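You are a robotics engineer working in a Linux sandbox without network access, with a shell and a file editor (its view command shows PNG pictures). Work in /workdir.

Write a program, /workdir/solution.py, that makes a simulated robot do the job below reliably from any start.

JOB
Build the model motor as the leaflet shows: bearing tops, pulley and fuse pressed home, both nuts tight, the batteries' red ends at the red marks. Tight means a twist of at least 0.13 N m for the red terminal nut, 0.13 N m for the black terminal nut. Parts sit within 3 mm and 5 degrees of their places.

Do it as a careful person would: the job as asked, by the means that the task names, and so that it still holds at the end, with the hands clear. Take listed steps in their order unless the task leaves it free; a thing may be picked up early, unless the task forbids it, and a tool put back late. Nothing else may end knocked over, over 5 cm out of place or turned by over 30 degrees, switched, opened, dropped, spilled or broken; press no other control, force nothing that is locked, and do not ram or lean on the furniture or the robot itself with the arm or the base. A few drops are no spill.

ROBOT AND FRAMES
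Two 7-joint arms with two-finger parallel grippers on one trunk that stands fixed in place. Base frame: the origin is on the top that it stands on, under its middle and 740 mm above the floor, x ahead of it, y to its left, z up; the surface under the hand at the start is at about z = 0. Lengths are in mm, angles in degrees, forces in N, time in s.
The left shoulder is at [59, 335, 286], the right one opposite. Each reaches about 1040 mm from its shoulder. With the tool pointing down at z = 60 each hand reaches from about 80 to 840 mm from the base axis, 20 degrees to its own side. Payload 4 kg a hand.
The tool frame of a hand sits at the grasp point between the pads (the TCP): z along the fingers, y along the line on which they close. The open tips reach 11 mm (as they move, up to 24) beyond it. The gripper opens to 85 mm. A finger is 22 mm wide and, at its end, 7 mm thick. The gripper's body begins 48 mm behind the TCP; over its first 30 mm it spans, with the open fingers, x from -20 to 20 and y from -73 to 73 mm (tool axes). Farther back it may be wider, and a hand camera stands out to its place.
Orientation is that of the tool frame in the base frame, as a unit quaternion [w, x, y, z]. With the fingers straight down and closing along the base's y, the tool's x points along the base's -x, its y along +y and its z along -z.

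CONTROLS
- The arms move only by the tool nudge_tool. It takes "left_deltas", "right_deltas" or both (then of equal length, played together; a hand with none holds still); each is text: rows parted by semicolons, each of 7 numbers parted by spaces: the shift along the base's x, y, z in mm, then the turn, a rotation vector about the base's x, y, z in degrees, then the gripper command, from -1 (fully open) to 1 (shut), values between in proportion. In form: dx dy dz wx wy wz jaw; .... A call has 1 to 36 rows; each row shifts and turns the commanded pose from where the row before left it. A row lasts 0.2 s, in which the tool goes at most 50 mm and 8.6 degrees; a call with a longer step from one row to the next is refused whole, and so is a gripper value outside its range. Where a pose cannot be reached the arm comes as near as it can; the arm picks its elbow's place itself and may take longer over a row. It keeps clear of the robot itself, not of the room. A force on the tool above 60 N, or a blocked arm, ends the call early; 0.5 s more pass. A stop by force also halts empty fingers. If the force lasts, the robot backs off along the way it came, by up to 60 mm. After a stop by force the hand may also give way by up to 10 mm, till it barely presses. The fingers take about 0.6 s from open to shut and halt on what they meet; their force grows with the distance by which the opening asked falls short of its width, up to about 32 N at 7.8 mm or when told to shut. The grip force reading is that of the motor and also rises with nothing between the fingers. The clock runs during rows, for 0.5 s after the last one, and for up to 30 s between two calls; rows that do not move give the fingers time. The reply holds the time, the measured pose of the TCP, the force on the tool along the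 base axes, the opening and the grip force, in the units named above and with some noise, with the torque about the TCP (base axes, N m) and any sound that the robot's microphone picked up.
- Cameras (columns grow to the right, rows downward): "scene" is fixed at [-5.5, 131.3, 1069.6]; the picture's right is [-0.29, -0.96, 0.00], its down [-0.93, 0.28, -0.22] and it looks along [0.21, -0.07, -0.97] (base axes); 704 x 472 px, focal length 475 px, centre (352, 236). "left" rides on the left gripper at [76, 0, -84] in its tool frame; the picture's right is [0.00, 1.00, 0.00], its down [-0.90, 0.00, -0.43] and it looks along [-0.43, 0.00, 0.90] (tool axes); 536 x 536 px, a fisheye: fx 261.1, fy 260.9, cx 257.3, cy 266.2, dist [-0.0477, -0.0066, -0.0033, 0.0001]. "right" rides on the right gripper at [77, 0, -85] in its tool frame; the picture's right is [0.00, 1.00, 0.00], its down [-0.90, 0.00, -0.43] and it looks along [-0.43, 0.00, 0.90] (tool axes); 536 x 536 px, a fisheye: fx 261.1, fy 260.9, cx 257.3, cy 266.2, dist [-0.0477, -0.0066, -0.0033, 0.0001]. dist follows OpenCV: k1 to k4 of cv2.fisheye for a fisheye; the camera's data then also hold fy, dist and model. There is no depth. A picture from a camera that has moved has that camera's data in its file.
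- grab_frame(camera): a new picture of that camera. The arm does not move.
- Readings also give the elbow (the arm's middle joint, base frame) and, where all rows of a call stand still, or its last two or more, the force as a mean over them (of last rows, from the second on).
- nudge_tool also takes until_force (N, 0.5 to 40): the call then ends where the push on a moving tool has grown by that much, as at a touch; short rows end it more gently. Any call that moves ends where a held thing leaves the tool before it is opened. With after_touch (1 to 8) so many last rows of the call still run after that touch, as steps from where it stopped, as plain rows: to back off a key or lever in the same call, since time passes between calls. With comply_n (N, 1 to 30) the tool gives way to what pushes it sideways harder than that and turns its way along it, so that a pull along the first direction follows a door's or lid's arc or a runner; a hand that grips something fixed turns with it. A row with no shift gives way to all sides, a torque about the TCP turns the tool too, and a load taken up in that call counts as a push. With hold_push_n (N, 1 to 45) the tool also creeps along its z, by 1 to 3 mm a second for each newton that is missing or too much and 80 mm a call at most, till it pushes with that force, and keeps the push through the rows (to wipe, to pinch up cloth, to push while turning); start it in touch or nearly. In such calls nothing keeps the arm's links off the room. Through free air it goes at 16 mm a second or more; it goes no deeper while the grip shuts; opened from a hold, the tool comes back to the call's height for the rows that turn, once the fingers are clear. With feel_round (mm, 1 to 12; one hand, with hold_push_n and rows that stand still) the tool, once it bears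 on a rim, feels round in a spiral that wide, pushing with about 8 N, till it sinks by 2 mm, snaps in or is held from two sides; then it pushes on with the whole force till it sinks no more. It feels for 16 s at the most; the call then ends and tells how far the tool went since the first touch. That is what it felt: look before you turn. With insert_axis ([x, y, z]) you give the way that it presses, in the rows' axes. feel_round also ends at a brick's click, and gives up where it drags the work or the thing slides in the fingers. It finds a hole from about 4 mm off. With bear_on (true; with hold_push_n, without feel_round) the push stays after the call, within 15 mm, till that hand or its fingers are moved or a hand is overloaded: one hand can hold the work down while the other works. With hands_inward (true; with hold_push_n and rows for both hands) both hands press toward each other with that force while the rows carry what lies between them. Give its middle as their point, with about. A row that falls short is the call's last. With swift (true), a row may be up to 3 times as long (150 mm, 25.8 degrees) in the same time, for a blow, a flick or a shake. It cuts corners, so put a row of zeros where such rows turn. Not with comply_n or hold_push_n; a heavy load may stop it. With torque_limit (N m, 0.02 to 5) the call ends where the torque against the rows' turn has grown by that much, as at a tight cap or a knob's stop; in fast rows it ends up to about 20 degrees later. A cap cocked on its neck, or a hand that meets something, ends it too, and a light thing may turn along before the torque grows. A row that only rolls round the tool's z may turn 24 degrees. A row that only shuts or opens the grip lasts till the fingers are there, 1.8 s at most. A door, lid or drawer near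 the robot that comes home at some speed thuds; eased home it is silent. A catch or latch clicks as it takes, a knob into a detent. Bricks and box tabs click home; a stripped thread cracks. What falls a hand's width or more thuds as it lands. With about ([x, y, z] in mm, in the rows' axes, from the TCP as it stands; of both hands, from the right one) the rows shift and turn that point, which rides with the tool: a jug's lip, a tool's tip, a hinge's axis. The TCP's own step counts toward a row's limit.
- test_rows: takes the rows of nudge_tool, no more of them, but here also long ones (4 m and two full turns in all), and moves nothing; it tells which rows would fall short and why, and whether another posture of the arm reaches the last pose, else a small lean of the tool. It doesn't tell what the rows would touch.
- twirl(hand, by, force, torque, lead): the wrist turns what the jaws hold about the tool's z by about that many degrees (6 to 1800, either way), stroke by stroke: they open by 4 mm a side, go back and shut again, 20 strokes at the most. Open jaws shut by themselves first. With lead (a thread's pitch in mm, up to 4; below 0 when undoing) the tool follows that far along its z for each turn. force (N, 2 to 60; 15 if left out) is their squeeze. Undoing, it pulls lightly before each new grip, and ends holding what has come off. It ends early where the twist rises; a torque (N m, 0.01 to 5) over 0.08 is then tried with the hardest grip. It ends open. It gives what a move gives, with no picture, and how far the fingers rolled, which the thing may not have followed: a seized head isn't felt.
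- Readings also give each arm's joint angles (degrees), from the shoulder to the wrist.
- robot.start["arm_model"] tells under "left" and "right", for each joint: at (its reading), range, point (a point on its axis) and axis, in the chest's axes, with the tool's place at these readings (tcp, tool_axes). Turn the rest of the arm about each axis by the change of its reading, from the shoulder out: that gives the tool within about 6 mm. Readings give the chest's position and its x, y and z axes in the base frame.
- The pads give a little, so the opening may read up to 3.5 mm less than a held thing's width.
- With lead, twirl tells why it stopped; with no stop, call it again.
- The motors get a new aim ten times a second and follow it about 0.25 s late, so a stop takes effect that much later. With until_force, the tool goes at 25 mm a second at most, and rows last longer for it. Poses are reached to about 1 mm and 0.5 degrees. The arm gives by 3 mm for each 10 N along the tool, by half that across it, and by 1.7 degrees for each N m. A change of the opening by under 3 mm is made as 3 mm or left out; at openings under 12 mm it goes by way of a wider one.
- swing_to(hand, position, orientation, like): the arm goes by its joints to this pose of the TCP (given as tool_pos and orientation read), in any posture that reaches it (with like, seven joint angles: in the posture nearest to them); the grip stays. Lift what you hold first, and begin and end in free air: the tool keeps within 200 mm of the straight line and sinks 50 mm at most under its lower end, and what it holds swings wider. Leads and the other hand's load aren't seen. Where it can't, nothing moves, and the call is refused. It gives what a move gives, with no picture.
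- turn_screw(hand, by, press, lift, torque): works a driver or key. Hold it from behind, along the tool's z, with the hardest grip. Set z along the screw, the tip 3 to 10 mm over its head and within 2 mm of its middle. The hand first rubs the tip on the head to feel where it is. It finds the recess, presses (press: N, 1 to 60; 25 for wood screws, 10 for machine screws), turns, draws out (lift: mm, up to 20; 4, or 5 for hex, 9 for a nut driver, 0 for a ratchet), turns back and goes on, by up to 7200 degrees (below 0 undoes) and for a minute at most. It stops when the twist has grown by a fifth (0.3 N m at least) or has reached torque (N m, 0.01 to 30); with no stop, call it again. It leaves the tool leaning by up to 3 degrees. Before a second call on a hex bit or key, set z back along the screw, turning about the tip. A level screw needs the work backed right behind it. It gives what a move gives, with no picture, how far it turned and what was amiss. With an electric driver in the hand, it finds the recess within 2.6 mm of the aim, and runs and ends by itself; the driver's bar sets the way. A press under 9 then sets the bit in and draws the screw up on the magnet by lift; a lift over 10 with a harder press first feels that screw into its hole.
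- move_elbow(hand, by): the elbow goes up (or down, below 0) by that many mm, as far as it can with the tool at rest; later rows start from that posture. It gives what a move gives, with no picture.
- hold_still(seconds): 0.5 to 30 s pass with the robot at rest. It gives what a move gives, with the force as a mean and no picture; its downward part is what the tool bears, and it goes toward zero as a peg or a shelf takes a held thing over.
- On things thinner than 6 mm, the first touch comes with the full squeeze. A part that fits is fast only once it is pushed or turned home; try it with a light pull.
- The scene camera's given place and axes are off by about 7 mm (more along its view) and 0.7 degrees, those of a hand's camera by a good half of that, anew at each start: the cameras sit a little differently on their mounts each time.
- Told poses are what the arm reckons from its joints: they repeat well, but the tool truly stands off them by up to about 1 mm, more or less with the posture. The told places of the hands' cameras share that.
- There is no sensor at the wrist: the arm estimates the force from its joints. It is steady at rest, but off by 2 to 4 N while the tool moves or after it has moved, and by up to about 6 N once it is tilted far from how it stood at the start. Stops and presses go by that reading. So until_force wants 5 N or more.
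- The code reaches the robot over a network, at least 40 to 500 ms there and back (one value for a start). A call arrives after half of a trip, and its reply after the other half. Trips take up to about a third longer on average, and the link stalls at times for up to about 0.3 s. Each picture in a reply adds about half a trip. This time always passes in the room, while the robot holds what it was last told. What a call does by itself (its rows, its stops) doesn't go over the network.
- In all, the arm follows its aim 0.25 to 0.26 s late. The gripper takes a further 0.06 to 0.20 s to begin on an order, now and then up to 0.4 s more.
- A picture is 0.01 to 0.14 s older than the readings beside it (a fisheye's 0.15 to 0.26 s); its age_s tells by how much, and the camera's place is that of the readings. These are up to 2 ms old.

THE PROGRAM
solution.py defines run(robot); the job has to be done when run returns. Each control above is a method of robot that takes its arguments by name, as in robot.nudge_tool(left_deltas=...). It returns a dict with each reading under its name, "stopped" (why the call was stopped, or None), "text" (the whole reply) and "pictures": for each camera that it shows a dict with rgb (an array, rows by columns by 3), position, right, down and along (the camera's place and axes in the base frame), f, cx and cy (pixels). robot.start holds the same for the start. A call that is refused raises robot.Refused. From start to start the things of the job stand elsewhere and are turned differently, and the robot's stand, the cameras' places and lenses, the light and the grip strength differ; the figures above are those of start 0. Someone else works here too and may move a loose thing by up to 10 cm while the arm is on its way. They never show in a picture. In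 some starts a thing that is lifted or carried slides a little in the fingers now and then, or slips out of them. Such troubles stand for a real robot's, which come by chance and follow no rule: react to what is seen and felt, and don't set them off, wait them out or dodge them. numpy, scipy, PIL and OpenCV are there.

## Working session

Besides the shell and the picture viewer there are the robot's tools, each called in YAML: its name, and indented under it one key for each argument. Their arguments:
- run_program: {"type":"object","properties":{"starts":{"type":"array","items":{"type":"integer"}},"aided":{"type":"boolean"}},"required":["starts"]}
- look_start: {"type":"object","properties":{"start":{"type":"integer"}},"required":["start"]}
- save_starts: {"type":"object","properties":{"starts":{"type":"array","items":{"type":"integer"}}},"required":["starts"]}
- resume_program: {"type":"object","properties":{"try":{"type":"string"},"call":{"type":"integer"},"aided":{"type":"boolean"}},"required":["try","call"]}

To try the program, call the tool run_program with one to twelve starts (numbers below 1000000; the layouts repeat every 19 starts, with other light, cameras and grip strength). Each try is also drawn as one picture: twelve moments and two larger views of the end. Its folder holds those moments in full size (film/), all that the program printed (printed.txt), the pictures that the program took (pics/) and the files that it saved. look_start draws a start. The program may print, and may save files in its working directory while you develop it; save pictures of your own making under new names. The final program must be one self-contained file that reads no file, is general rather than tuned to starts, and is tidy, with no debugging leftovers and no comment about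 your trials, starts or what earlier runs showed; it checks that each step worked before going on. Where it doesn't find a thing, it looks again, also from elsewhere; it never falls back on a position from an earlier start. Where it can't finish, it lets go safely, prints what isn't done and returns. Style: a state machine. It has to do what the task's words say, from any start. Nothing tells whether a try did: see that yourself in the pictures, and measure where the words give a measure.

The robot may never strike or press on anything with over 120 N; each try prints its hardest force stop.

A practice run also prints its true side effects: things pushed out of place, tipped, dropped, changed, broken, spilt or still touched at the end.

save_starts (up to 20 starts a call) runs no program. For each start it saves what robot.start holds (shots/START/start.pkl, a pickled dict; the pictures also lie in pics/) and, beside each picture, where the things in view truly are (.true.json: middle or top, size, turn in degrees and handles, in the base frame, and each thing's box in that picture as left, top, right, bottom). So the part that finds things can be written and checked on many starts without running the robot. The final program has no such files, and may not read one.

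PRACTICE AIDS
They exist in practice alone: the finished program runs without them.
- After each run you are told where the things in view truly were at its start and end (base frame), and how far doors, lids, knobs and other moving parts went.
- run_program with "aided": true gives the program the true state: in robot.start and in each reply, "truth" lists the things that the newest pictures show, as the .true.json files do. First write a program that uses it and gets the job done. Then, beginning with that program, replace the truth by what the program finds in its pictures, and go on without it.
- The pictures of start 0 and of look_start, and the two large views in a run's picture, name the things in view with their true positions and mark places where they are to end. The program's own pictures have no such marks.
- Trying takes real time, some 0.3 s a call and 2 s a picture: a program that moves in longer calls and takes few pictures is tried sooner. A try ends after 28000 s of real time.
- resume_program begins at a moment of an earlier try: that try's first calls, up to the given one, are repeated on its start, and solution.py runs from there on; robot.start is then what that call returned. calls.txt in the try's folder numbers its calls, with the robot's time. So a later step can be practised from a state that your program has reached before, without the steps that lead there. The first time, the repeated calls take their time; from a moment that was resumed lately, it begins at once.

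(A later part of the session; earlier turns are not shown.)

run_program:
  starts: [185,187,188,189,190,191,192,193,205,194,195,196]

```text
start 185: the program ran to its end; ended at 2185 s after 1028 calls; force stops 0; side effects: none; picture: runs/058_start185/film.png
truly, at the start (base frame, mm): motor base middle [279.0, -8.0, 34.0], turned -14.0 degrees; steel yoke middle [392.0, 183.0, 28.0], turned -33.0 degrees; red magnet middle [405.0, 265.0, 20.0], turned -90.0 degrees; blue magnet middle [429.0, 323.0, 20.0], turned -117.0 degrees; bearing post middle [322.0, 242.0, 31.0], turned 114.0 degrees; bearing post middle [331.0, -202.0, 31.0], turned -68.0 degrees; wound armature middle [393.0, -282.0, 29.0], turned -97.0 degrees; brush holder middle [233.0, -210.0, 29.0], turned -90.0 degrees; brush holder middle [361.0, -398.0, 24.0], turned 115.0 degrees; fat green battery middle [14.0, 193.0, 13.0], turned 26.0 degrees; fat green battery middle [59.0, 126.0, 13.0], turned 174.0 degrees; bearing top middle [261.0, 209.0, 11.0], turned 173.0 degrees; bearing top middle [297.0, -262.0, 11.0], turned -90.0 degrees; orange pulley middle [325.0, -335.0, 12.0], turned -90.0 degrees; red terminal nut middle [243.0, -360.0, 12.0], turned 156.0 degrees; black terminal nut middle [195.0, -309.0, 12.0], turned -67.0 degrees
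truly, at the end (base frame, mm): motor base middle [279.0, -8.0, 34.0], turned -14.0 degrees; steel yoke middle [263.0, 23.0, 37.0], turned 166.0 degrees; red magnet middle [270.0, 50.0, 58.0], turned 166.0 degrees; blue magnet middle [256.0, -4.0, 58.0], turned 166.0 degrees; bearing post middle [226.0, 33.0, 41.0], turned 166.0 degrees; bearing post middle [346.0, 2.0, 41.0], turned 166.0 degrees; wound armature middle [293.0, 16.0, 58.0], turned -16.0 degrees; brush holder middle [323.0, 35.0, 38.0], turned -14.0 degrees; brush holder middle [310.0, -16.0, 38.0], turned 166.0 degrees; fat green battery middle [263.0, -58.0, 27.0], turned -14.0 degrees; fat green battery middle [201.0, -40.0, 27.0], turned -14.0 degrees; bearing top middle [346.0, 2.0, 68.0], turned 166.0 degrees; bearing top middle [226.0, 33.0, 68.0], turned -14.0 degrees; orange pulley middle [363.0, -2.0, 58.0], turned 75.0 degrees; red terminal nut middle [326.0, 45.0, 69.0], turned 147.0 degrees; black terminal nut middle [308.0, -25.0, 69.0], turned -128.0 degrees
yoke: the right arm fell 16 mm short
fuse: the fingers did not close on the part
fuse: the part is not where it was
forced reject front battery
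forced reject front battery
front battery: the part is not in its seat
The motor is built.

start 187: the program ran to its end; ended at 2398 s after 1021 calls; force stops 0; side effects: none; picture: runs/058_start187/film.png
truly, at the start (base frame, mm): motor base middle [288.0, -87.0, 34.0], turned -157.0 degrees; steel yoke middle [433.0, 128.0, 28.0], turned -90.0 degrees; red magnet middle [417.0, 68.0, 15.0], turned -154.0 degrees; blue magnet middle [474.0, 235.0, 20.0], turned 149.0 degrees; bearing post middle [436.0, 280.0, 31.0], turned 120.0 degrees; bearing post middle [371.0, -325.0, 31.0], turned -148.0 degrees; wound armature middle [443.0, -332.0, 29.0], turned -98.0 degrees; brush holder middle [283.0, -260.0, 29.0], turned -90.0 degrees; brush holder middle [284.0, -315.0, 29.0], turned -90.0 degrees; fat green battery middle [101.0, 191.0, 13.0], turned -107.0 degrees; fat green battery middle [170.0, 83.0, 13.0], turned 72.0 degrees; bearing top middle [358.0, 158.0, 11.0], turned -31.0 degrees; bearing top middle [337.0, -339.0, 11.0], turned -2.0 degrees; orange pulley middle [389.0, -408.0, 12.0], turned 44.0 degrees; red terminal nut middle [340.0, -409.0, 12.0], turned -137.0 degrees; black terminal nut middle [236.0, -368.0, 12.0], turned 117.0 degrees
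truly, at the end (base frame, mm): motor base middle [287.0, -88.0, 34.0], turned -158.0 degrees; steel yoke middle [319.0, -103.0, 37.0], turned 22.0 degrees; red magnet middle [330.0, -128.0, 58.0], turned -158.0 degrees; blue magnet middle [309.0, -77.0, 58.0], turned -157.0 degrees; bearing post middle [354.0, -88.0, 41.0], turned 22.0 degrees; bearing post middle [240.0, -136.0, 41.0], turned -157.0 degrees; wound armature middle [291.0, -114.0, 58.0], turned -152.0 degrees; brush holder middle [278.0, -149.0, 38.0], turned -158.0 degrees; brush holder middle [258.0, -100.0, 38.0], turned 22.0 degrees; fat green battery middle [272.0, -39.0, 27.0], turned -157.0 degrees; fat green battery middle [330.0, -14.0, 27.0], turned -158.0 degrees; bearing top middle [354.0, -88.0, 68.0], turned -158.0 degrees; bearing top middle [240.0, -136.0, 68.0], turned -157.0 degrees; orange pulley middle [224.0, -142.0, 58.0], turned -67.0 degrees; red terminal nut middle [281.0, -158.0, 69.0], turned -75.0 degrees; black terminal nut middle [254.0, -91.0, 69.0], turned -2.0 degrees
forced reject front battery
forced reject front battery
front battery: the part is not in its seat
The motor is built.

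start 188: the program ran to its end; ended at 2446 s after 965 calls; force stops 0; side effects: none; picture: runs/058_start188/film.png
truly, at the start (base frame, mm): motor base middle [218.0, 10.0, 34.0], turned 4.0 degrees; steel yoke middle [383.0, 178.0, 28.0], turned -90.0 degrees; red magnet middle [400.0, 221.0, 20.0], turned -7.0 degrees; blue magnet middle [281.0, 309.0, 20.0], turned 92.0 degrees; bearing post middle [242.0, 331.0, 31.0], turned 100.0 degrees; bearing post middle [313.0, -105.0, 16.0], turned 25.0 degrees; wound armature middle [393.0, -282.0, 29.0], turned -98.0 degrees; brush holder middle [253.0, -364.0, 29.0], turned -107.0 degrees; brush holder middle [234.0, -265.0, 29.0], turned -90.0 degrees; fat green battery middle [191.0, 175.0, 18.0], turned -74.0 degrees; fat green battery middle [72.0, 189.0, 13.0], turned -57.0 degrees; bearing top middle [254.0, 174.0, 11.0], turned 39.0 degrees; bearing top middle [334.0, -272.0, 11.0], turned -159.0 degrees; orange pulley middle [311.0, -367.0, 12.0], turned -95.0 degrees; red terminal nut middle [286.0, -325.0, 12.0], turned 89.0 degrees; black terminal nut middle [197.0, -299.0, 12.0], turned -23.0 degrees
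truly, at the end (base frame, mm): motor base middle [222.0, 13.0, 34.0], turned 3.0 degrees; steel yoke middle [197.0, 37.0, 37.0], turned -177.0 degrees; red magnet middle [195.0, 65.0, 58.0], turned -177.0 degrees; blue magnet middle [198.0, 10.0, 58.0], turned -177.0 degrees; bearing post middle [159.0, 35.0, 41.0], turned -176.0 degrees; bearing post middle [282.0, 43.0, 41.0], turned -177.0 degrees; wound armature middle [228.0, 39.0, 58.0], turned 2.0 degrees; brush holder middle [254.0, 14.0, 38.0], turned -177.0 degrees; brush holder middle [251.0, 67.0, 38.0], turned 3.0 degrees; fat green battery middle [157.0, -43.0, 27.0], turned 3.0 degrees; fat green battery middle [219.0, -38.0, 27.0], turned 4.0 degrees; bearing top middle [159.0, 35.0, 68.0], turned 4.0 degrees; bearing top middle [282.0, 43.0, 68.0], turned 3.0 degrees; orange pulley middle [300.0, 43.0, 58.0], turned -87.0 degrees; red terminal nut middle [251.0, 77.0, 69.0], turned -113.0 degrees; black terminal nut middle [255.0, 5.0, 69.0], turned -97.0 degrees
forced reject rear battery
forced reject rear battery
rear battery: the part is not in its seat
The motor is built.

start 189: the program ran to its end; ended at 2860 s after 1102 calls; force stops 0; side effects: none; picture: runs/058_start189/film.png
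truly, at the start (base frame, mm): motor base middle [266.0, 45.0, 34.0], turned 155.0 degrees; steel yoke middle [435.0, 242.0, 28.0], turned 66.0 degrees; red magnet middle [395.0, 381.0, 20.0], turned 43.0 degrees; blue magnet middle [313.0, 355.0, 20.0], turned -31.0 degrees; bearing post middle [467.0, 345.0, 31.0], turned 95.0 degrees; bearing post middle [392.0, -152.0, 31.0], turned -45.0 degrees; wound armature middle [443.0, -232.0, 29.0], turned -91.0 degrees; brush holder middle [283.0, -160.0, 29.0], turned -90.0 degrees; brush holder middle [295.0, -295.0, 29.0], turned 110.0 degrees; fat green battery middle [124.0, 226.0, 13.0], turned 29.0 degrees; fat green battery middle [257.0, 283.0, 18.0], turned -17.0 degrees; bearing top middle [347.0, 273.0, 11.0], turned -90.0 degrees; bearing top middle [347.0, -212.0, 11.0], turned -90.0 degrees; orange pulley middle [375.0, -285.0, 12.0], turned -90.0 degrees; red terminal nut middle [293.0, -379.0, 9.0], turned -24.0 degrees; black terminal nut middle [58.0, -244.0, 7.0], turned -150.0 degrees
truly, at the end (base frame, mm): motor base middle [264.0, 46.0, 34.0], turned 154.0 degrees; steel yoke middle [274.0, 12.0, 37.0], turned 154.0 degrees; red magnet middle [263.0, -14.0, 58.0], turned 155.0 degrees; blue magnet middle [286.0, 37.0, 58.0], turned -26.0 degrees; bearing post middle [309.0, -4.0, 41.0], turned 154.0 degrees; bearing post middle [197.0, 49.0, 41.0], turned -26.0 degrees; wound armature middle [246.0, 26.0, 58.0], turned 149.0 degrees; brush holder middle [235.0, 60.0, 38.0], turned -26.0 degrees; brush holder middle [212.0, 13.0, 38.0], turned 155.0 degrees; fat green battery middle [292.0, 91.0, 27.0], turned 154.0 degrees; fat green battery middle [349.0, 65.0, 27.0], turned 155.0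 degrees; bearing top middle [197.0, 49.0, 68.0], turned -26.0 degrees; bearing top middle [309.0, -4.0, 68.0], turned 154.0 degrees; orange pulley middle [181.0, 57.0, 58.0], turned 64.0 degrees; red terminal nut middle [208.0, 4.0, 69.0], turned 40.0 degrees; black terminal nut middle [239.0, 69.0, 69.0], turned -102.0 degrees
forced reject rear battery
forced reject rear battery
rear battery: the part is not in its seat
rear battery: there is no way to take the part
The motor is built.

start 190: the program ran to its end; ended at 2445 s after 1116 calls; force stops 0; side effects: none; picture: runs/058_start190/film.png
truly, at the start (base frame, mm): motor base middle [277.0, 32.0, 34.0], turned -24.0 degrees; steel yoke middle [440.0, 236.0, 28.0], turned 170.0 degrees; red magnet middle [365.0, 330.0, 20.0], turned -158.0 degrees; blue magnet middle [319.0, 303.0, 20.0], turned -94.0 degrees; bearing post middle [404.0, 378.0, 31.0], turned 50.0 degrees; bearing post middle [384.0, -174.0, 31.0], turned 109.0 degrees; wound armature middle [443.0, -232.0, 29.0], turned -98.0 degrees; brush holder middle [283.0, -160.0, 29.0], turned -90.0 degrees; brush holder middle [387.0, -380.0, 9.0], turned -9.0 degrees; fat green battery middle [127.0, 194.0, 13.0], turned -99.0 degrees; fat green battery middle [264.0, 236.0, 18.0], turned -92.0 degrees; bearing top middle [359.0, 275.0, 11.0], turned 49.0 degrees; bearing top middle [372.0, -219.0, 11.0], turned -152.0 degrees; orange pulley middle [375.0, -285.0, 12.0], turned -90.0 degrees; red terminal nut middle [313.0, -364.0, 9.0], turned 9.0 degrees; black terminal nut middle [186.0, -280.0, 9.0], turned -27.0 degrees
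truly, at the end (base frame, mm): motor base middle [278.0, 33.0, 34.0], turned -24.0 degrees; steel yoke middle [266.0, 66.0, 37.0], turned -24.0 degrees; red magnet middle [277.0, 92.0, 58.0], turned -24.0 degrees; blue magnet middle [255.0, 41.0, 58.0], turned -24.0 degrees; bearing post middle [345.0, 32.0, 41.0], turned -24.0 degrees; bearing post middle [232.0, 82.0, 41.0], turned 156.0 degrees; wound armature middle [294.0, 54.0, 58.0], turned -25.0 degrees; brush holder middle [328.0, 68.0, 38.0], turned -25.0 degrees; brush holder middle [308.0, 20.0, 38.0], turned 154.0 degrees; fat green battery middle [252.0, -11.0, 27.0], turned -24.0 degrees; fat green battery middle [196.0, 13.0, 27.0], turned -24.0 degrees; bearing top middle [345.0, 32.0, 68.0], turned -24.0 degrees; bearing top middle [232.0, 82.0, 68.0], turned -24.0 degrees; orange pulley middle [361.0, 25.0, 58.0], turned -114.0 degrees; red terminal nut middle [332.0, 77.0, 69.0], turned -163.0 degrees; black terminal nut middle [303.0, 11.0, 69.0], turned -101.0 degrees
red magnet: the left arm was stopped in row 4 (left hand): the held thing left the tool; the commanded pose is now the measured one
The motor is built.

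start 191: the program ran to its end; ended at 2427 s after 1041 calls; force stops 0; side effects: none; picture: runs/058_start191/film.png
truly, at the start (base frame, mm): motor base middle [270.0, 41.0, 34.0], turned 167.0 degrees; steel yoke middle [434.0, 219.0, 28.0], turned -90.0 degrees; red magnet middle [305.0, 206.0, 20.0], turned -69.0 degrees; blue magnet middle [389.0, 372.0, 20.0], turned -5.0 degrees; bearing post middle [478.0, 273.0, 31.0], turned 84.0 degrees; bearing post middle [392.0, -223.0, 31.0], turned -109.0 degrees; wound armature middle [443.0, -232.0, 29.0], turned -97.0 degrees; brush holder middle [283.0, -160.0, 29.0], turned -90.0 degrees; brush holder middle [290.0, -329.0, 29.0], turned -18.0 degrees; fat green battery middle [83.0, 217.0, 13.0], turned 107.0 degrees; fat green battery middle [148.0, 254.0, 13.0], turned -8.0 degrees; bearing top middle [339.0, 263.0, 11.0], turned 150.0 degrees; bearing top middle [394.0, -169.0, 11.0], turned -85.0 degrees; orange pulley middle [389.0, -318.0, 12.0], turned 75.0 degrees; red terminal nut middle [310.0, -275.0, 12.0], turned -90.0 degrees; black terminal nut middle [239.0, -246.0, 12.0], turned 160.0 degrees
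truly, at the end (base frame, mm): motor base middle [266.0, 54.0, 34.0], turned 162.0 degrees; steel yoke middle [281.0, 21.0, 37.0], turned -18.0 degrees; red magnet middle [272.0, -5.0, 58.0], turned -18.0 degrees; blue magnet middle [289.0, 48.0, 58.0], turned -18.0 degrees; bearing post middle [199.0, 48.0, 41.0], turned 162.0 degrees; bearing post middle [317.0, 10.0, 41.0], turned 162.0 degrees; wound armature middle [251.0, 31.0, 58.0], turned 166.0 degrees; brush holder middle [220.0, 13.0, 38.0], turned 160.0 degrees; brush holder middle [236.0, 64.0, 38.0], turned -18.0 degrees; fat green battery middle [287.0, 101.0, 27.0], turned 162.0 degrees; fat green battery middle [347.0, 83.0, 27.0], turned 163.0 degrees; bearing top middle [317.0, 10.0, 68.0], turned -18.0 degrees; bearing top middle [199.0, 48.0, 68.0], turned -16.0 degrees; orange pulley middle [182.0, 53.0, 58.0], turned -108.0 degrees; red terminal nut middle [217.0, 4.0, 69.0], turned -1.0 degrees; black terminal nut middle [239.0, 73.0, 69.0], turned -93.0 degrees
front bearing top: the left arm was stopped in row 4 (left hand): the held thing left the tool; the commanded pose is now the measured one
forced reject rear battery
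forced reject rear battery
rear battery: the part is not in its seat
front battery: the right arm was stopped in row 4 (right hand): the held thing left the tool; the commanded pose is now the measured one
The motor is built.

start 192: the program ran to its end; ended at 2447 s after 1109 calls; force stops 0; side effects: none; picture: runs/058_start192/film.png
truly, at the start (base frame, mm): motor base middle [209.0, 58.0, 34.0], turned -13.0 degrees; steel yoke middle [383.0, 278.0, 28.0], turned -90.0 degrees; red magnet middle [446.0, 462.0, 15.0], turned 175.0 degrees; blue magnet middle [270.0, 270.0, 20.0], turned 62.0 degrees; bearing post middle [357.0, 431.0, 31.0], turned 90.0 degrees; bearing post middle [329.0, -141.0, 31.0], turned 89.0 degrees; wound armature middle [393.0, -182.0, 29.0], turned -97.0 degrees; brush holder middle [233.0, -110.0, 29.0], turned -90.0 degrees; brush holder middle [233.0, -165.0, 29.0], turned -90.0 degrees; fat green battery middle [225.0, 375.0, 18.0], turned -90.0 degrees; fat green battery middle [68.0, 239.0, 13.0], turned 158.0 degrees; bearing top middle [301.0, 353.0, 11.0], turned -48.0 degrees; bearing top middle [281.0, -190.0, 11.0], turned 79.0 degrees; orange pulley middle [307.0, -252.0, 12.0], turned 21.0 degrees; red terminal nut middle [257.0, -301.0, 7.0], turned 93.0 degrees; black terminal nut middle [45.0, -228.0, 7.0], turned -8.0 degrees
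truly, at the end (base frame, mm): motor base middle [210.0, 58.0, 34.0], turned -13.0 degrees; steel yoke middle [193.0, 89.0, 37.0], turned 167.0 degrees; red magnet middle [199.0, 116.0, 58.0], turned 167.0 degrees; blue magnet middle [187.0, 62.0, 58.0], turned 167.0 degrees; bearing post middle [276.0, 69.0, 41.0], turned -13.0 degrees; bearing post middle [156.0, 97.0, 41.0], turned -13.0 degrees; wound armature middle [223.0, 82.0, 58.0], turned -13.0 degrees; brush holder middle [241.0, 50.0, 38.0], turned 167.0 degrees; brush holder middle [253.0, 102.0, 38.0], turned -14.0 degrees; fat green battery middle [134.0, 24.0, 27.0], turned -12.0 degrees; fat green battery middle [192.0, 8.0, 27.0], turned -13.0 degrees; bearing top middle [276.0, 69.0, 68.0], turned -12.0 degrees; bearing top middle [156.0, 97.0, 68.0], turned 167.0 degrees; orange pulley middle [294.0, 65.0, 58.0], turned 77.0 degrees; red terminal nut middle [255.0, 111.0, 69.0], turned -10.0 degrees; black terminal nut middle [239.0, 41.0, 69.0], turned 24.0 degrees
red side brush holder: the left arm was stopped in row 1 (left hand): the held thing left the tool; the commanded pose is now the measured one
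fuse: the left arm was stopped (left hand): the held thing left the tool; the commanded pose is now the measured one
forced reject rear battery
forced reject rear battery
rear battery: the part is not in its seat
The motor is built.

start 193: the program ran to its end; ended at 2236 s after 1001 calls; force stops 0; side effects: none; picture: runs/058_start193/film.png
truly, at the start (base frame, mm): motor base middle [336.0, -259.0, 34.0], turned -10.0 degrees; steel yoke middle [433.0, -72.0, 28.0], turned -90.0 degrees; red magnet middle [462.0, -14.0, 20.0], turned 11.0 degrees; blue magnet middle [471.0, 77.0, 20.0], turned -151.0 degrees; bearing post middle [292.0, -8.0, 31.0], turned -81.0 degrees; bearing post middle [385.0, -396.0, 26.0], turned -67.0 degrees; wound armature middle [443.0, -532.0, 29.0], turned -97.0 degrees; brush holder middle [283.0, -460.0, 29.0], turned -90.0 degrees; brush holder middle [283.0, -515.0, 29.0], turned -90.0 degrees; fat green battery middle [127.0, -105.0, 13.0], turned -71.0 degrees; fat green battery middle [275.0, -62.0, 18.0], turned -90.0 degrees; bearing top middle [314.0, -64.0, 11.0], turned 19.0 degrees; bearing top middle [374.0, -540.0, 11.0], turned -134.0 degrees; orange pulley middle [363.0, -617.0, 12.0], turned -23.0 degrees; red terminal nut middle [310.0, -575.0, 12.0], turned -90.0 degrees; black terminal nut middle [91.0, -570.0, 7.0], turned -168.0 degrees
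truly, at the end (base frame, mm): motor base middle [336.0, -261.0, 34.0], turned -10.0 degrees; steel yoke middle [317.0, -231.0, 37.0], turned 170.0 degrees; red magnet middle [323.0, -204.0, 58.0], turned 169.0 degrees; blue magnet middle [312.0, -259.0, 58.0], turned 169.0 degrees; bearing post middle [280.0, -224.0, 41.0], turned 170.0 degrees; bearing post middle [402.0, -247.0, 41.0], turned -10.0 degrees; wound armature middle [348.0, -237.0, 58.0], turned -15.0 degrees; brush holder middle [368.0, -267.0, 38.0], turned 170.0 degrees; brush holder middle [377.0, -215.0, 38.0], turned -10.0 degrees; fat green battery middle [322.0, -312.0, 27.0], turned -10.0 degrees; fat green battery middle [260.0, -301.0, 27.0], turned -10.0 degrees; bearing top middle [280.0, -224.0, 68.0], turned -10.0 degrees; bearing top middle [402.0, -247.0, 68.0], turned 170.0 degrees; orange pulley middle [420.0, -250.0, 58.0], turned 79.0 degrees; red terminal nut middle [379.0, -206.0, 69.0], turned -47.0 degrees; black terminal nut middle [366.0, -277.0, 69.0], turned -59.0 degrees
forced reject rear battery
forced reject rear battery
rear battery: the part is not in its seat
The motor is built.

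start 205: the program ran to its end; ended at 2192 s after 1047 calls; force stops 0; side effects: none; picture: runs/058_start205/film.png
truly, at the start (base frame, mm): motor base middle [280.0, 38.0, 34.0], turned -96.0 degrees; steel yoke middle [383.0, 228.0, 28.0], turned -90.0 degrees; red magnet middle [376.0, 279.0, 20.0], turned -119.0 degrees; blue magnet middle [340.0, 305.0, 20.0], turned -88.0 degrees; bearing post middle [297.0, 220.0, 32.0], turned -90.0 degrees; bearing post middle [349.0, -208.0, 31.0], turned -161.0 degrees; wound armature middle [393.0, -232.0, 29.0], turned -98.0 degrees; brush holder middle [233.0, -160.0, 29.0], turned -90.0 degrees; brush holder middle [282.0, -272.0, 29.0], turned -3.0 degrees; fat green battery middle [186.0, 334.0, 18.0], turned -104.0 degrees; fat green battery middle [111.0, 237.0, 13.0], turned -71.0 degrees; bearing top middle [273.0, 260.0, 11.0], turned -31.0 degrees; bearing top middle [296.0, -231.0, 11.0], turned -105.0 degrees; orange pulley middle [325.0, -285.0, 12.0], turned -90.0 degrees; red terminal nut middle [284.0, -282.0, 12.0], turned -95.0 degrees; black terminal nut middle [236.0, -282.0, 12.0], turned 37.0 degrees
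truly, at the end (base frame, mm): motor base middle [276.0, 36.0, 34.0], turned -97.0 degrees; steel yoke middle [305.0, 57.0, 37.0], turned 83.0 degrees; red magnet middle [332.0, 53.0, 58.0], turned 83.0 degrees; blue magnet middle [277.0, 60.0, 58.0], turned -97.0 degrees; bearing post middle [293.0, -28.0, 41.0], turned -97.0 degrees; wound armature middle [300.0, 26.0, 58.0], turned -95.0 degrees; brush holder middle [271.0, 5.0, 38.0], turned 83.0 degrees; brush holder middle [324.0, -2.0, 38.0], turned -100.0 degrees; fat green battery middle [223.0, 49.0, 27.0], turned -97.0 degrees; fat green battery middle [233.0, 110.0, 27.0], turned -97.0 degrees; bearing top middle [293.0, -28.0, 68.0], turned 83.0 degrees; bearing top middle [309.0, 94.0, 68.0], turned -97.0 degrees; orange pulley middle [291.0, -46.0, 58.0], turned -7.0 degrees; red terminal nut middle [333.0, -4.0, 69.0], turned 92.0 degrees; black terminal nut middle [262.0, 6.0, 69.0], turned -23.0 degrees; yellow fuse middle [217.0, -13.0, 25.0], turned 83.0 degrees
red nut: the part has not been found
forced reject rear battery
forced reject rear battery
rear battery: the part is not in its seat
The motor is built.

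start 194: the program ran to its end; ended at 2538 s after 1131 calls; force stops 0; side effects: none; picture: runs/058_start194/film.png
truly, at the start (base frame, mm): motor base middle [217.0, -11.0, 34.0], turned -175.0 degrees; steel yoke middle [383.0, 178.0, 28.0], turned -90.0 degrees; red magnet middle [263.0, 271.0, 20.0], turned 87.0 degrees; blue magnet middle [302.0, 329.0, 20.0], turned -121.0 degrees; bearing post middle [297.0, 170.0, 32.0], turned -90.0 degrees; bearing post middle [344.0, -274.0, 31.0], turned -167.0 degrees; wound armature middle [393.0, -282.0, 29.0], turned -98.0 degrees; brush holder middle [395.0, -159.0, 24.0], turned -99.0 degrees; brush holder middle [249.0, -396.0, 24.0], turned 128.0 degrees; fat green battery middle [99.0, 184.0, 13.0], turned 68.0 degrees; fat green battery middle [184.0, 266.0, 18.0], turned 72.0 degrees; bearing top middle [300.0, 251.0, 11.0], turned 71.0 degrees; bearing top middle [300.0, -247.0, 11.0], turned 138.0 degrees; orange pulley middle [308.0, -370.0, 12.0], turned 99.0 degrees; red terminal nut middle [260.0, -325.0, 12.0], turned -90.0 degrees; black terminal nut middle [143.0, -333.0, 9.0], turned 90.0 degrees
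truly, at the end (base frame, mm): motor base middle [215.0, -11.0, 34.0], turned -175.0 degrees; steel yoke middle [241.0, -35.0, 37.0], turned 5.0 degrees; red magnet middle [244.0, -63.0, 58.0], turned 5.0 degrees; blue magnet middle [239.0, -7.0, 58.0], turned 5.0 degrees; bearing post middle [279.0, -32.0, 41.0], turned -175.0 degrees; bearing post middle [156.0, -43.0, 41.0], turned -175.0 degrees; wound armature middle [211.0, -38.0, 58.0], turned 171.0 degrees; brush holder middle [189.0, -67.0, 38.0], turned -175.0 degrees; brush holder middle [183.0, -14.0, 38.0], turned 5.0 degrees; fat green battery middle [279.0, 47.0, 27.0], turned -175.0 degrees; fat green battery middle [214.0, 39.0, 27.0], turned -175.0 degrees; bearing top middle [156.0, -43.0, 68.0], turned -175.0 degrees; bearing top middle [279.0, -32.0, 68.0], turned -175.0 degrees; orange pulley middle [138.0, -45.0, 58.0], turned 95.0 degrees; red terminal nut middle [189.0, -76.0, 69.0], turned -35.0 degrees; black terminal nut middle [182.0, -4.0, 69.0], turned -70.0 degrees
front post: the fingers did not close on the part
black nut: there is no free way for the left arm
forced reject front battery
forced reject front battery
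front battery: the part is not in its seat
The motor is built.

start 195: the program ran to its end; ended at 3120 s after 1197 calls; force stops 0; side effects: none; picture: runs/058_start195/film.png
truly, at the start (base frame, mm): motor base middle [282.0, 55.0, 34.0], turned -178.0 degrees; steel yoke middle [433.0, 228.0, 28.0], turned -90.0 degrees; red magnet middle [443.0, 168.0, 15.0], turned 170.0 degrees; blue magnet middle [330.0, 300.0, 20.0], turned -6.0 degrees; bearing post middle [404.0, 280.0, 31.0], turned 25.0 degrees; bearing post middle [303.0, -93.0, 26.0], turned 51.0 degrees; wound armature middle [443.0, -232.0, 29.0], turned -96.0 degrees; brush holder middle [283.0, -160.0, 29.0], turned -90.0 degrees; brush holder middle [283.0, -215.0, 29.0], turned -90.0 degrees; fat green battery middle [243.0, 374.0, 18.0], turned 145.0 degrees; fat green battery middle [242.0, 211.0, 18.0], turned -62.0 degrees; bearing top middle [313.0, 227.0, 11.0], turned 15.0 degrees; bearing top middle [356.0, -201.0, 11.0], turned -37.0 degrees; orange pulley middle [375.0, -319.0, 12.0], turned -36.0 degrees; red terminal nut middle [310.0, -275.0, 12.0], turned -90.0 degrees; black terminal nut middle [104.0, -261.0, 7.0], turned 40.0 degrees
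truly, at the end (base frame, mm): motor base middle [280.0, 57.0, 34.0], turned -180.0 degrees; steel yoke middle [305.0, 31.0, 37.0], turned 1.0 degrees; red magnet middle [305.0, 3.0, 58.0], turned -179.0 degrees; blue magnet middle [304.0, 59.0, 58.0], turned -179.0 degrees; bearing post middle [219.0, 31.0, 41.0], turned 0.0 degrees; bearing post middle [342.0, 31.0, 41.0], turned 0.0 degrees; wound armature middle [274.0, 31.0, 58.0], turned 175.0 degrees; brush holder middle [249.0, 5.0, 38.0], turned 179.0 degrees; brush holder middle [248.0, 57.0, 38.0], turned 0.0 degrees; fat green battery middle [284.0, 109.0, 27.0], turned -179.0 degrees; fat green battery middle [348.0, 111.0, 27.0], turned -180.0 degrees; bearing top middle [342.0, 31.0, 68.0], turned 0.0 degrees; bearing top middle [219.0, 31.0, 68.0], turned -180.0 degrees; orange pulley middle [201.0, 31.0, 58.0], turned -90.0 degrees; red terminal nut middle [249.0, -5.0, 69.0], turned 39.0 degrees; black terminal nut middle [248.0, 67.0, 69.0], turned 114.0 degrees
yoke: the part is not where it was
yoke: the part has not been found
forced reject front battery
forced reject front battery
front battery: the part is not in its seat
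The motor is built.

start 196: the program ran to its end; ended at 2831 s after 1061 calls; force stops 0; side effects: none; picture: runs/058_start196/film.png
truly, at the start (base frame, mm): motor base middle [219.0, -5.0, 34.0], turned -30.0 degrees; steel yoke middle [383.0, 178.0, 28.0], turned -90.0 degrees; red magnet middle [390.0, 295.0, 20.0], turned 96.0 degrees; blue magnet middle [424.0, 273.0, 20.0], turned 79.0 degrees; bearing post middle [251.0, 286.0, 31.0], turned 163.0 degrees; bearing post middle [334.0, -95.0, 7.0], turned -100.0 degrees; wound armature middle [393.0, -282.0, 29.0], turned -82.0 degrees; brush holder middle [233.0, -210.0, 29.0], turned -90.0 degrees; brush holder middle [350.0, -397.0, 24.0], turned 132.0 degrees; fat green battery middle [67.0, 170.0, 13.0], turned 179.0 degrees; fat green battery middle [43.0, 231.0, 13.0], turned 43.0 degrees; bearing top middle [277.0, 234.0, 11.0], turned 132.0 degrees; bearing top middle [297.0, -262.0, 11.0], turned -90.0 degrees; orange pulley middle [325.0, -335.0, 12.0], turned -90.0 degrees; red terminal nut middle [255.0, -377.0, 12.0], turned 68.0 degrees; black terminal nut middle [210.0, -431.0, 9.0], turned 144.0 degrees
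truly, at the end (base frame, mm): motor base middle [220.0, -4.0, 34.0], turned -30.0 degrees; steel yoke middle [212.0, 31.0, 37.0], turned 150.0 degrees; red magnet middle [226.0, 55.0, 58.0], turned 151.0 degrees; blue magnet middle [198.0, 7.0, 58.0], turned 151.0 degrees; bearing post middle [179.0, 50.0, 41.0], turned 150.0 degrees; bearing post middle [287.0, -12.0, 41.0], turned -30.0 degrees; wound armature middle [239.0, 15.0, 58.0], turned -24.0 degrees; brush holder middle [247.0, -20.0, 38.0], turned 150.0 degrees; brush holder middle [273.0, 26.0, 38.0], turned -32.0 degrees; fat green battery middle [136.0, -16.0, 27.0], turned -30.0 degrees; fat green battery middle [188.0, -46.0, 27.0], turned -30.0 degrees; bearing top middle [179.0, 50.0, 68.0], turned -30.0 degrees; bearing top middle [287.0, -12.0, 68.0], turned -30.0 degrees; orange pulley middle [302.0, -21.0, 58.0], turned -120.0 degrees; red terminal nut middle [279.0, 34.0, 69.0], turned -159.0 degrees; black terminal nut middle [243.0, -28.0, 69.0], turned -168.0 degrees
The motor is built.
```

```bash
cd /workdir && ls && ls runs | tail -15 && wc -l src/*.py && cat fin stub
```

```text
__pycache__
build.py
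core.py
dev.py
dimfit.py
exp.py
fin
geo.py
lg
lib0.py
lib1.py
mot.py
off.py
pics
py
runs
shots
sl
solution.py
src
start0
stub
sub.py
tmp
tr
truth.py
two
057_start182
057_start183
057_start184
058_start185
058_start187
058_start188
058_start189
058_start190
058_start191
058_start192
058_start193
058_start194
058_start195
058_start196
058_start205
   103 src/a_geom.py
    97 src/b_kin.py
   225 src/c_shape.py
   284 src/d_view.py
   217 src/e_kit.py
   274 src/f_search.py
   195 src/g_arm.py
   222 src/h_room.py
   319 src/i_bench.py
   215 src/j_grasp.py
   564 src/k_job.py
  2715 total
#!/bin/sh
cd /workdir && python -c "
import build; open('solution.py','w').write(build.final())" && python -c "import solution" && md5sum solution.py
#!/bin/sh
cd /workdir && python build.py && printf "import sys; sys.path.insert(0,'/workdir'); import dev\ndef run(robot): dev.main(robot)\n" > solution.py
```

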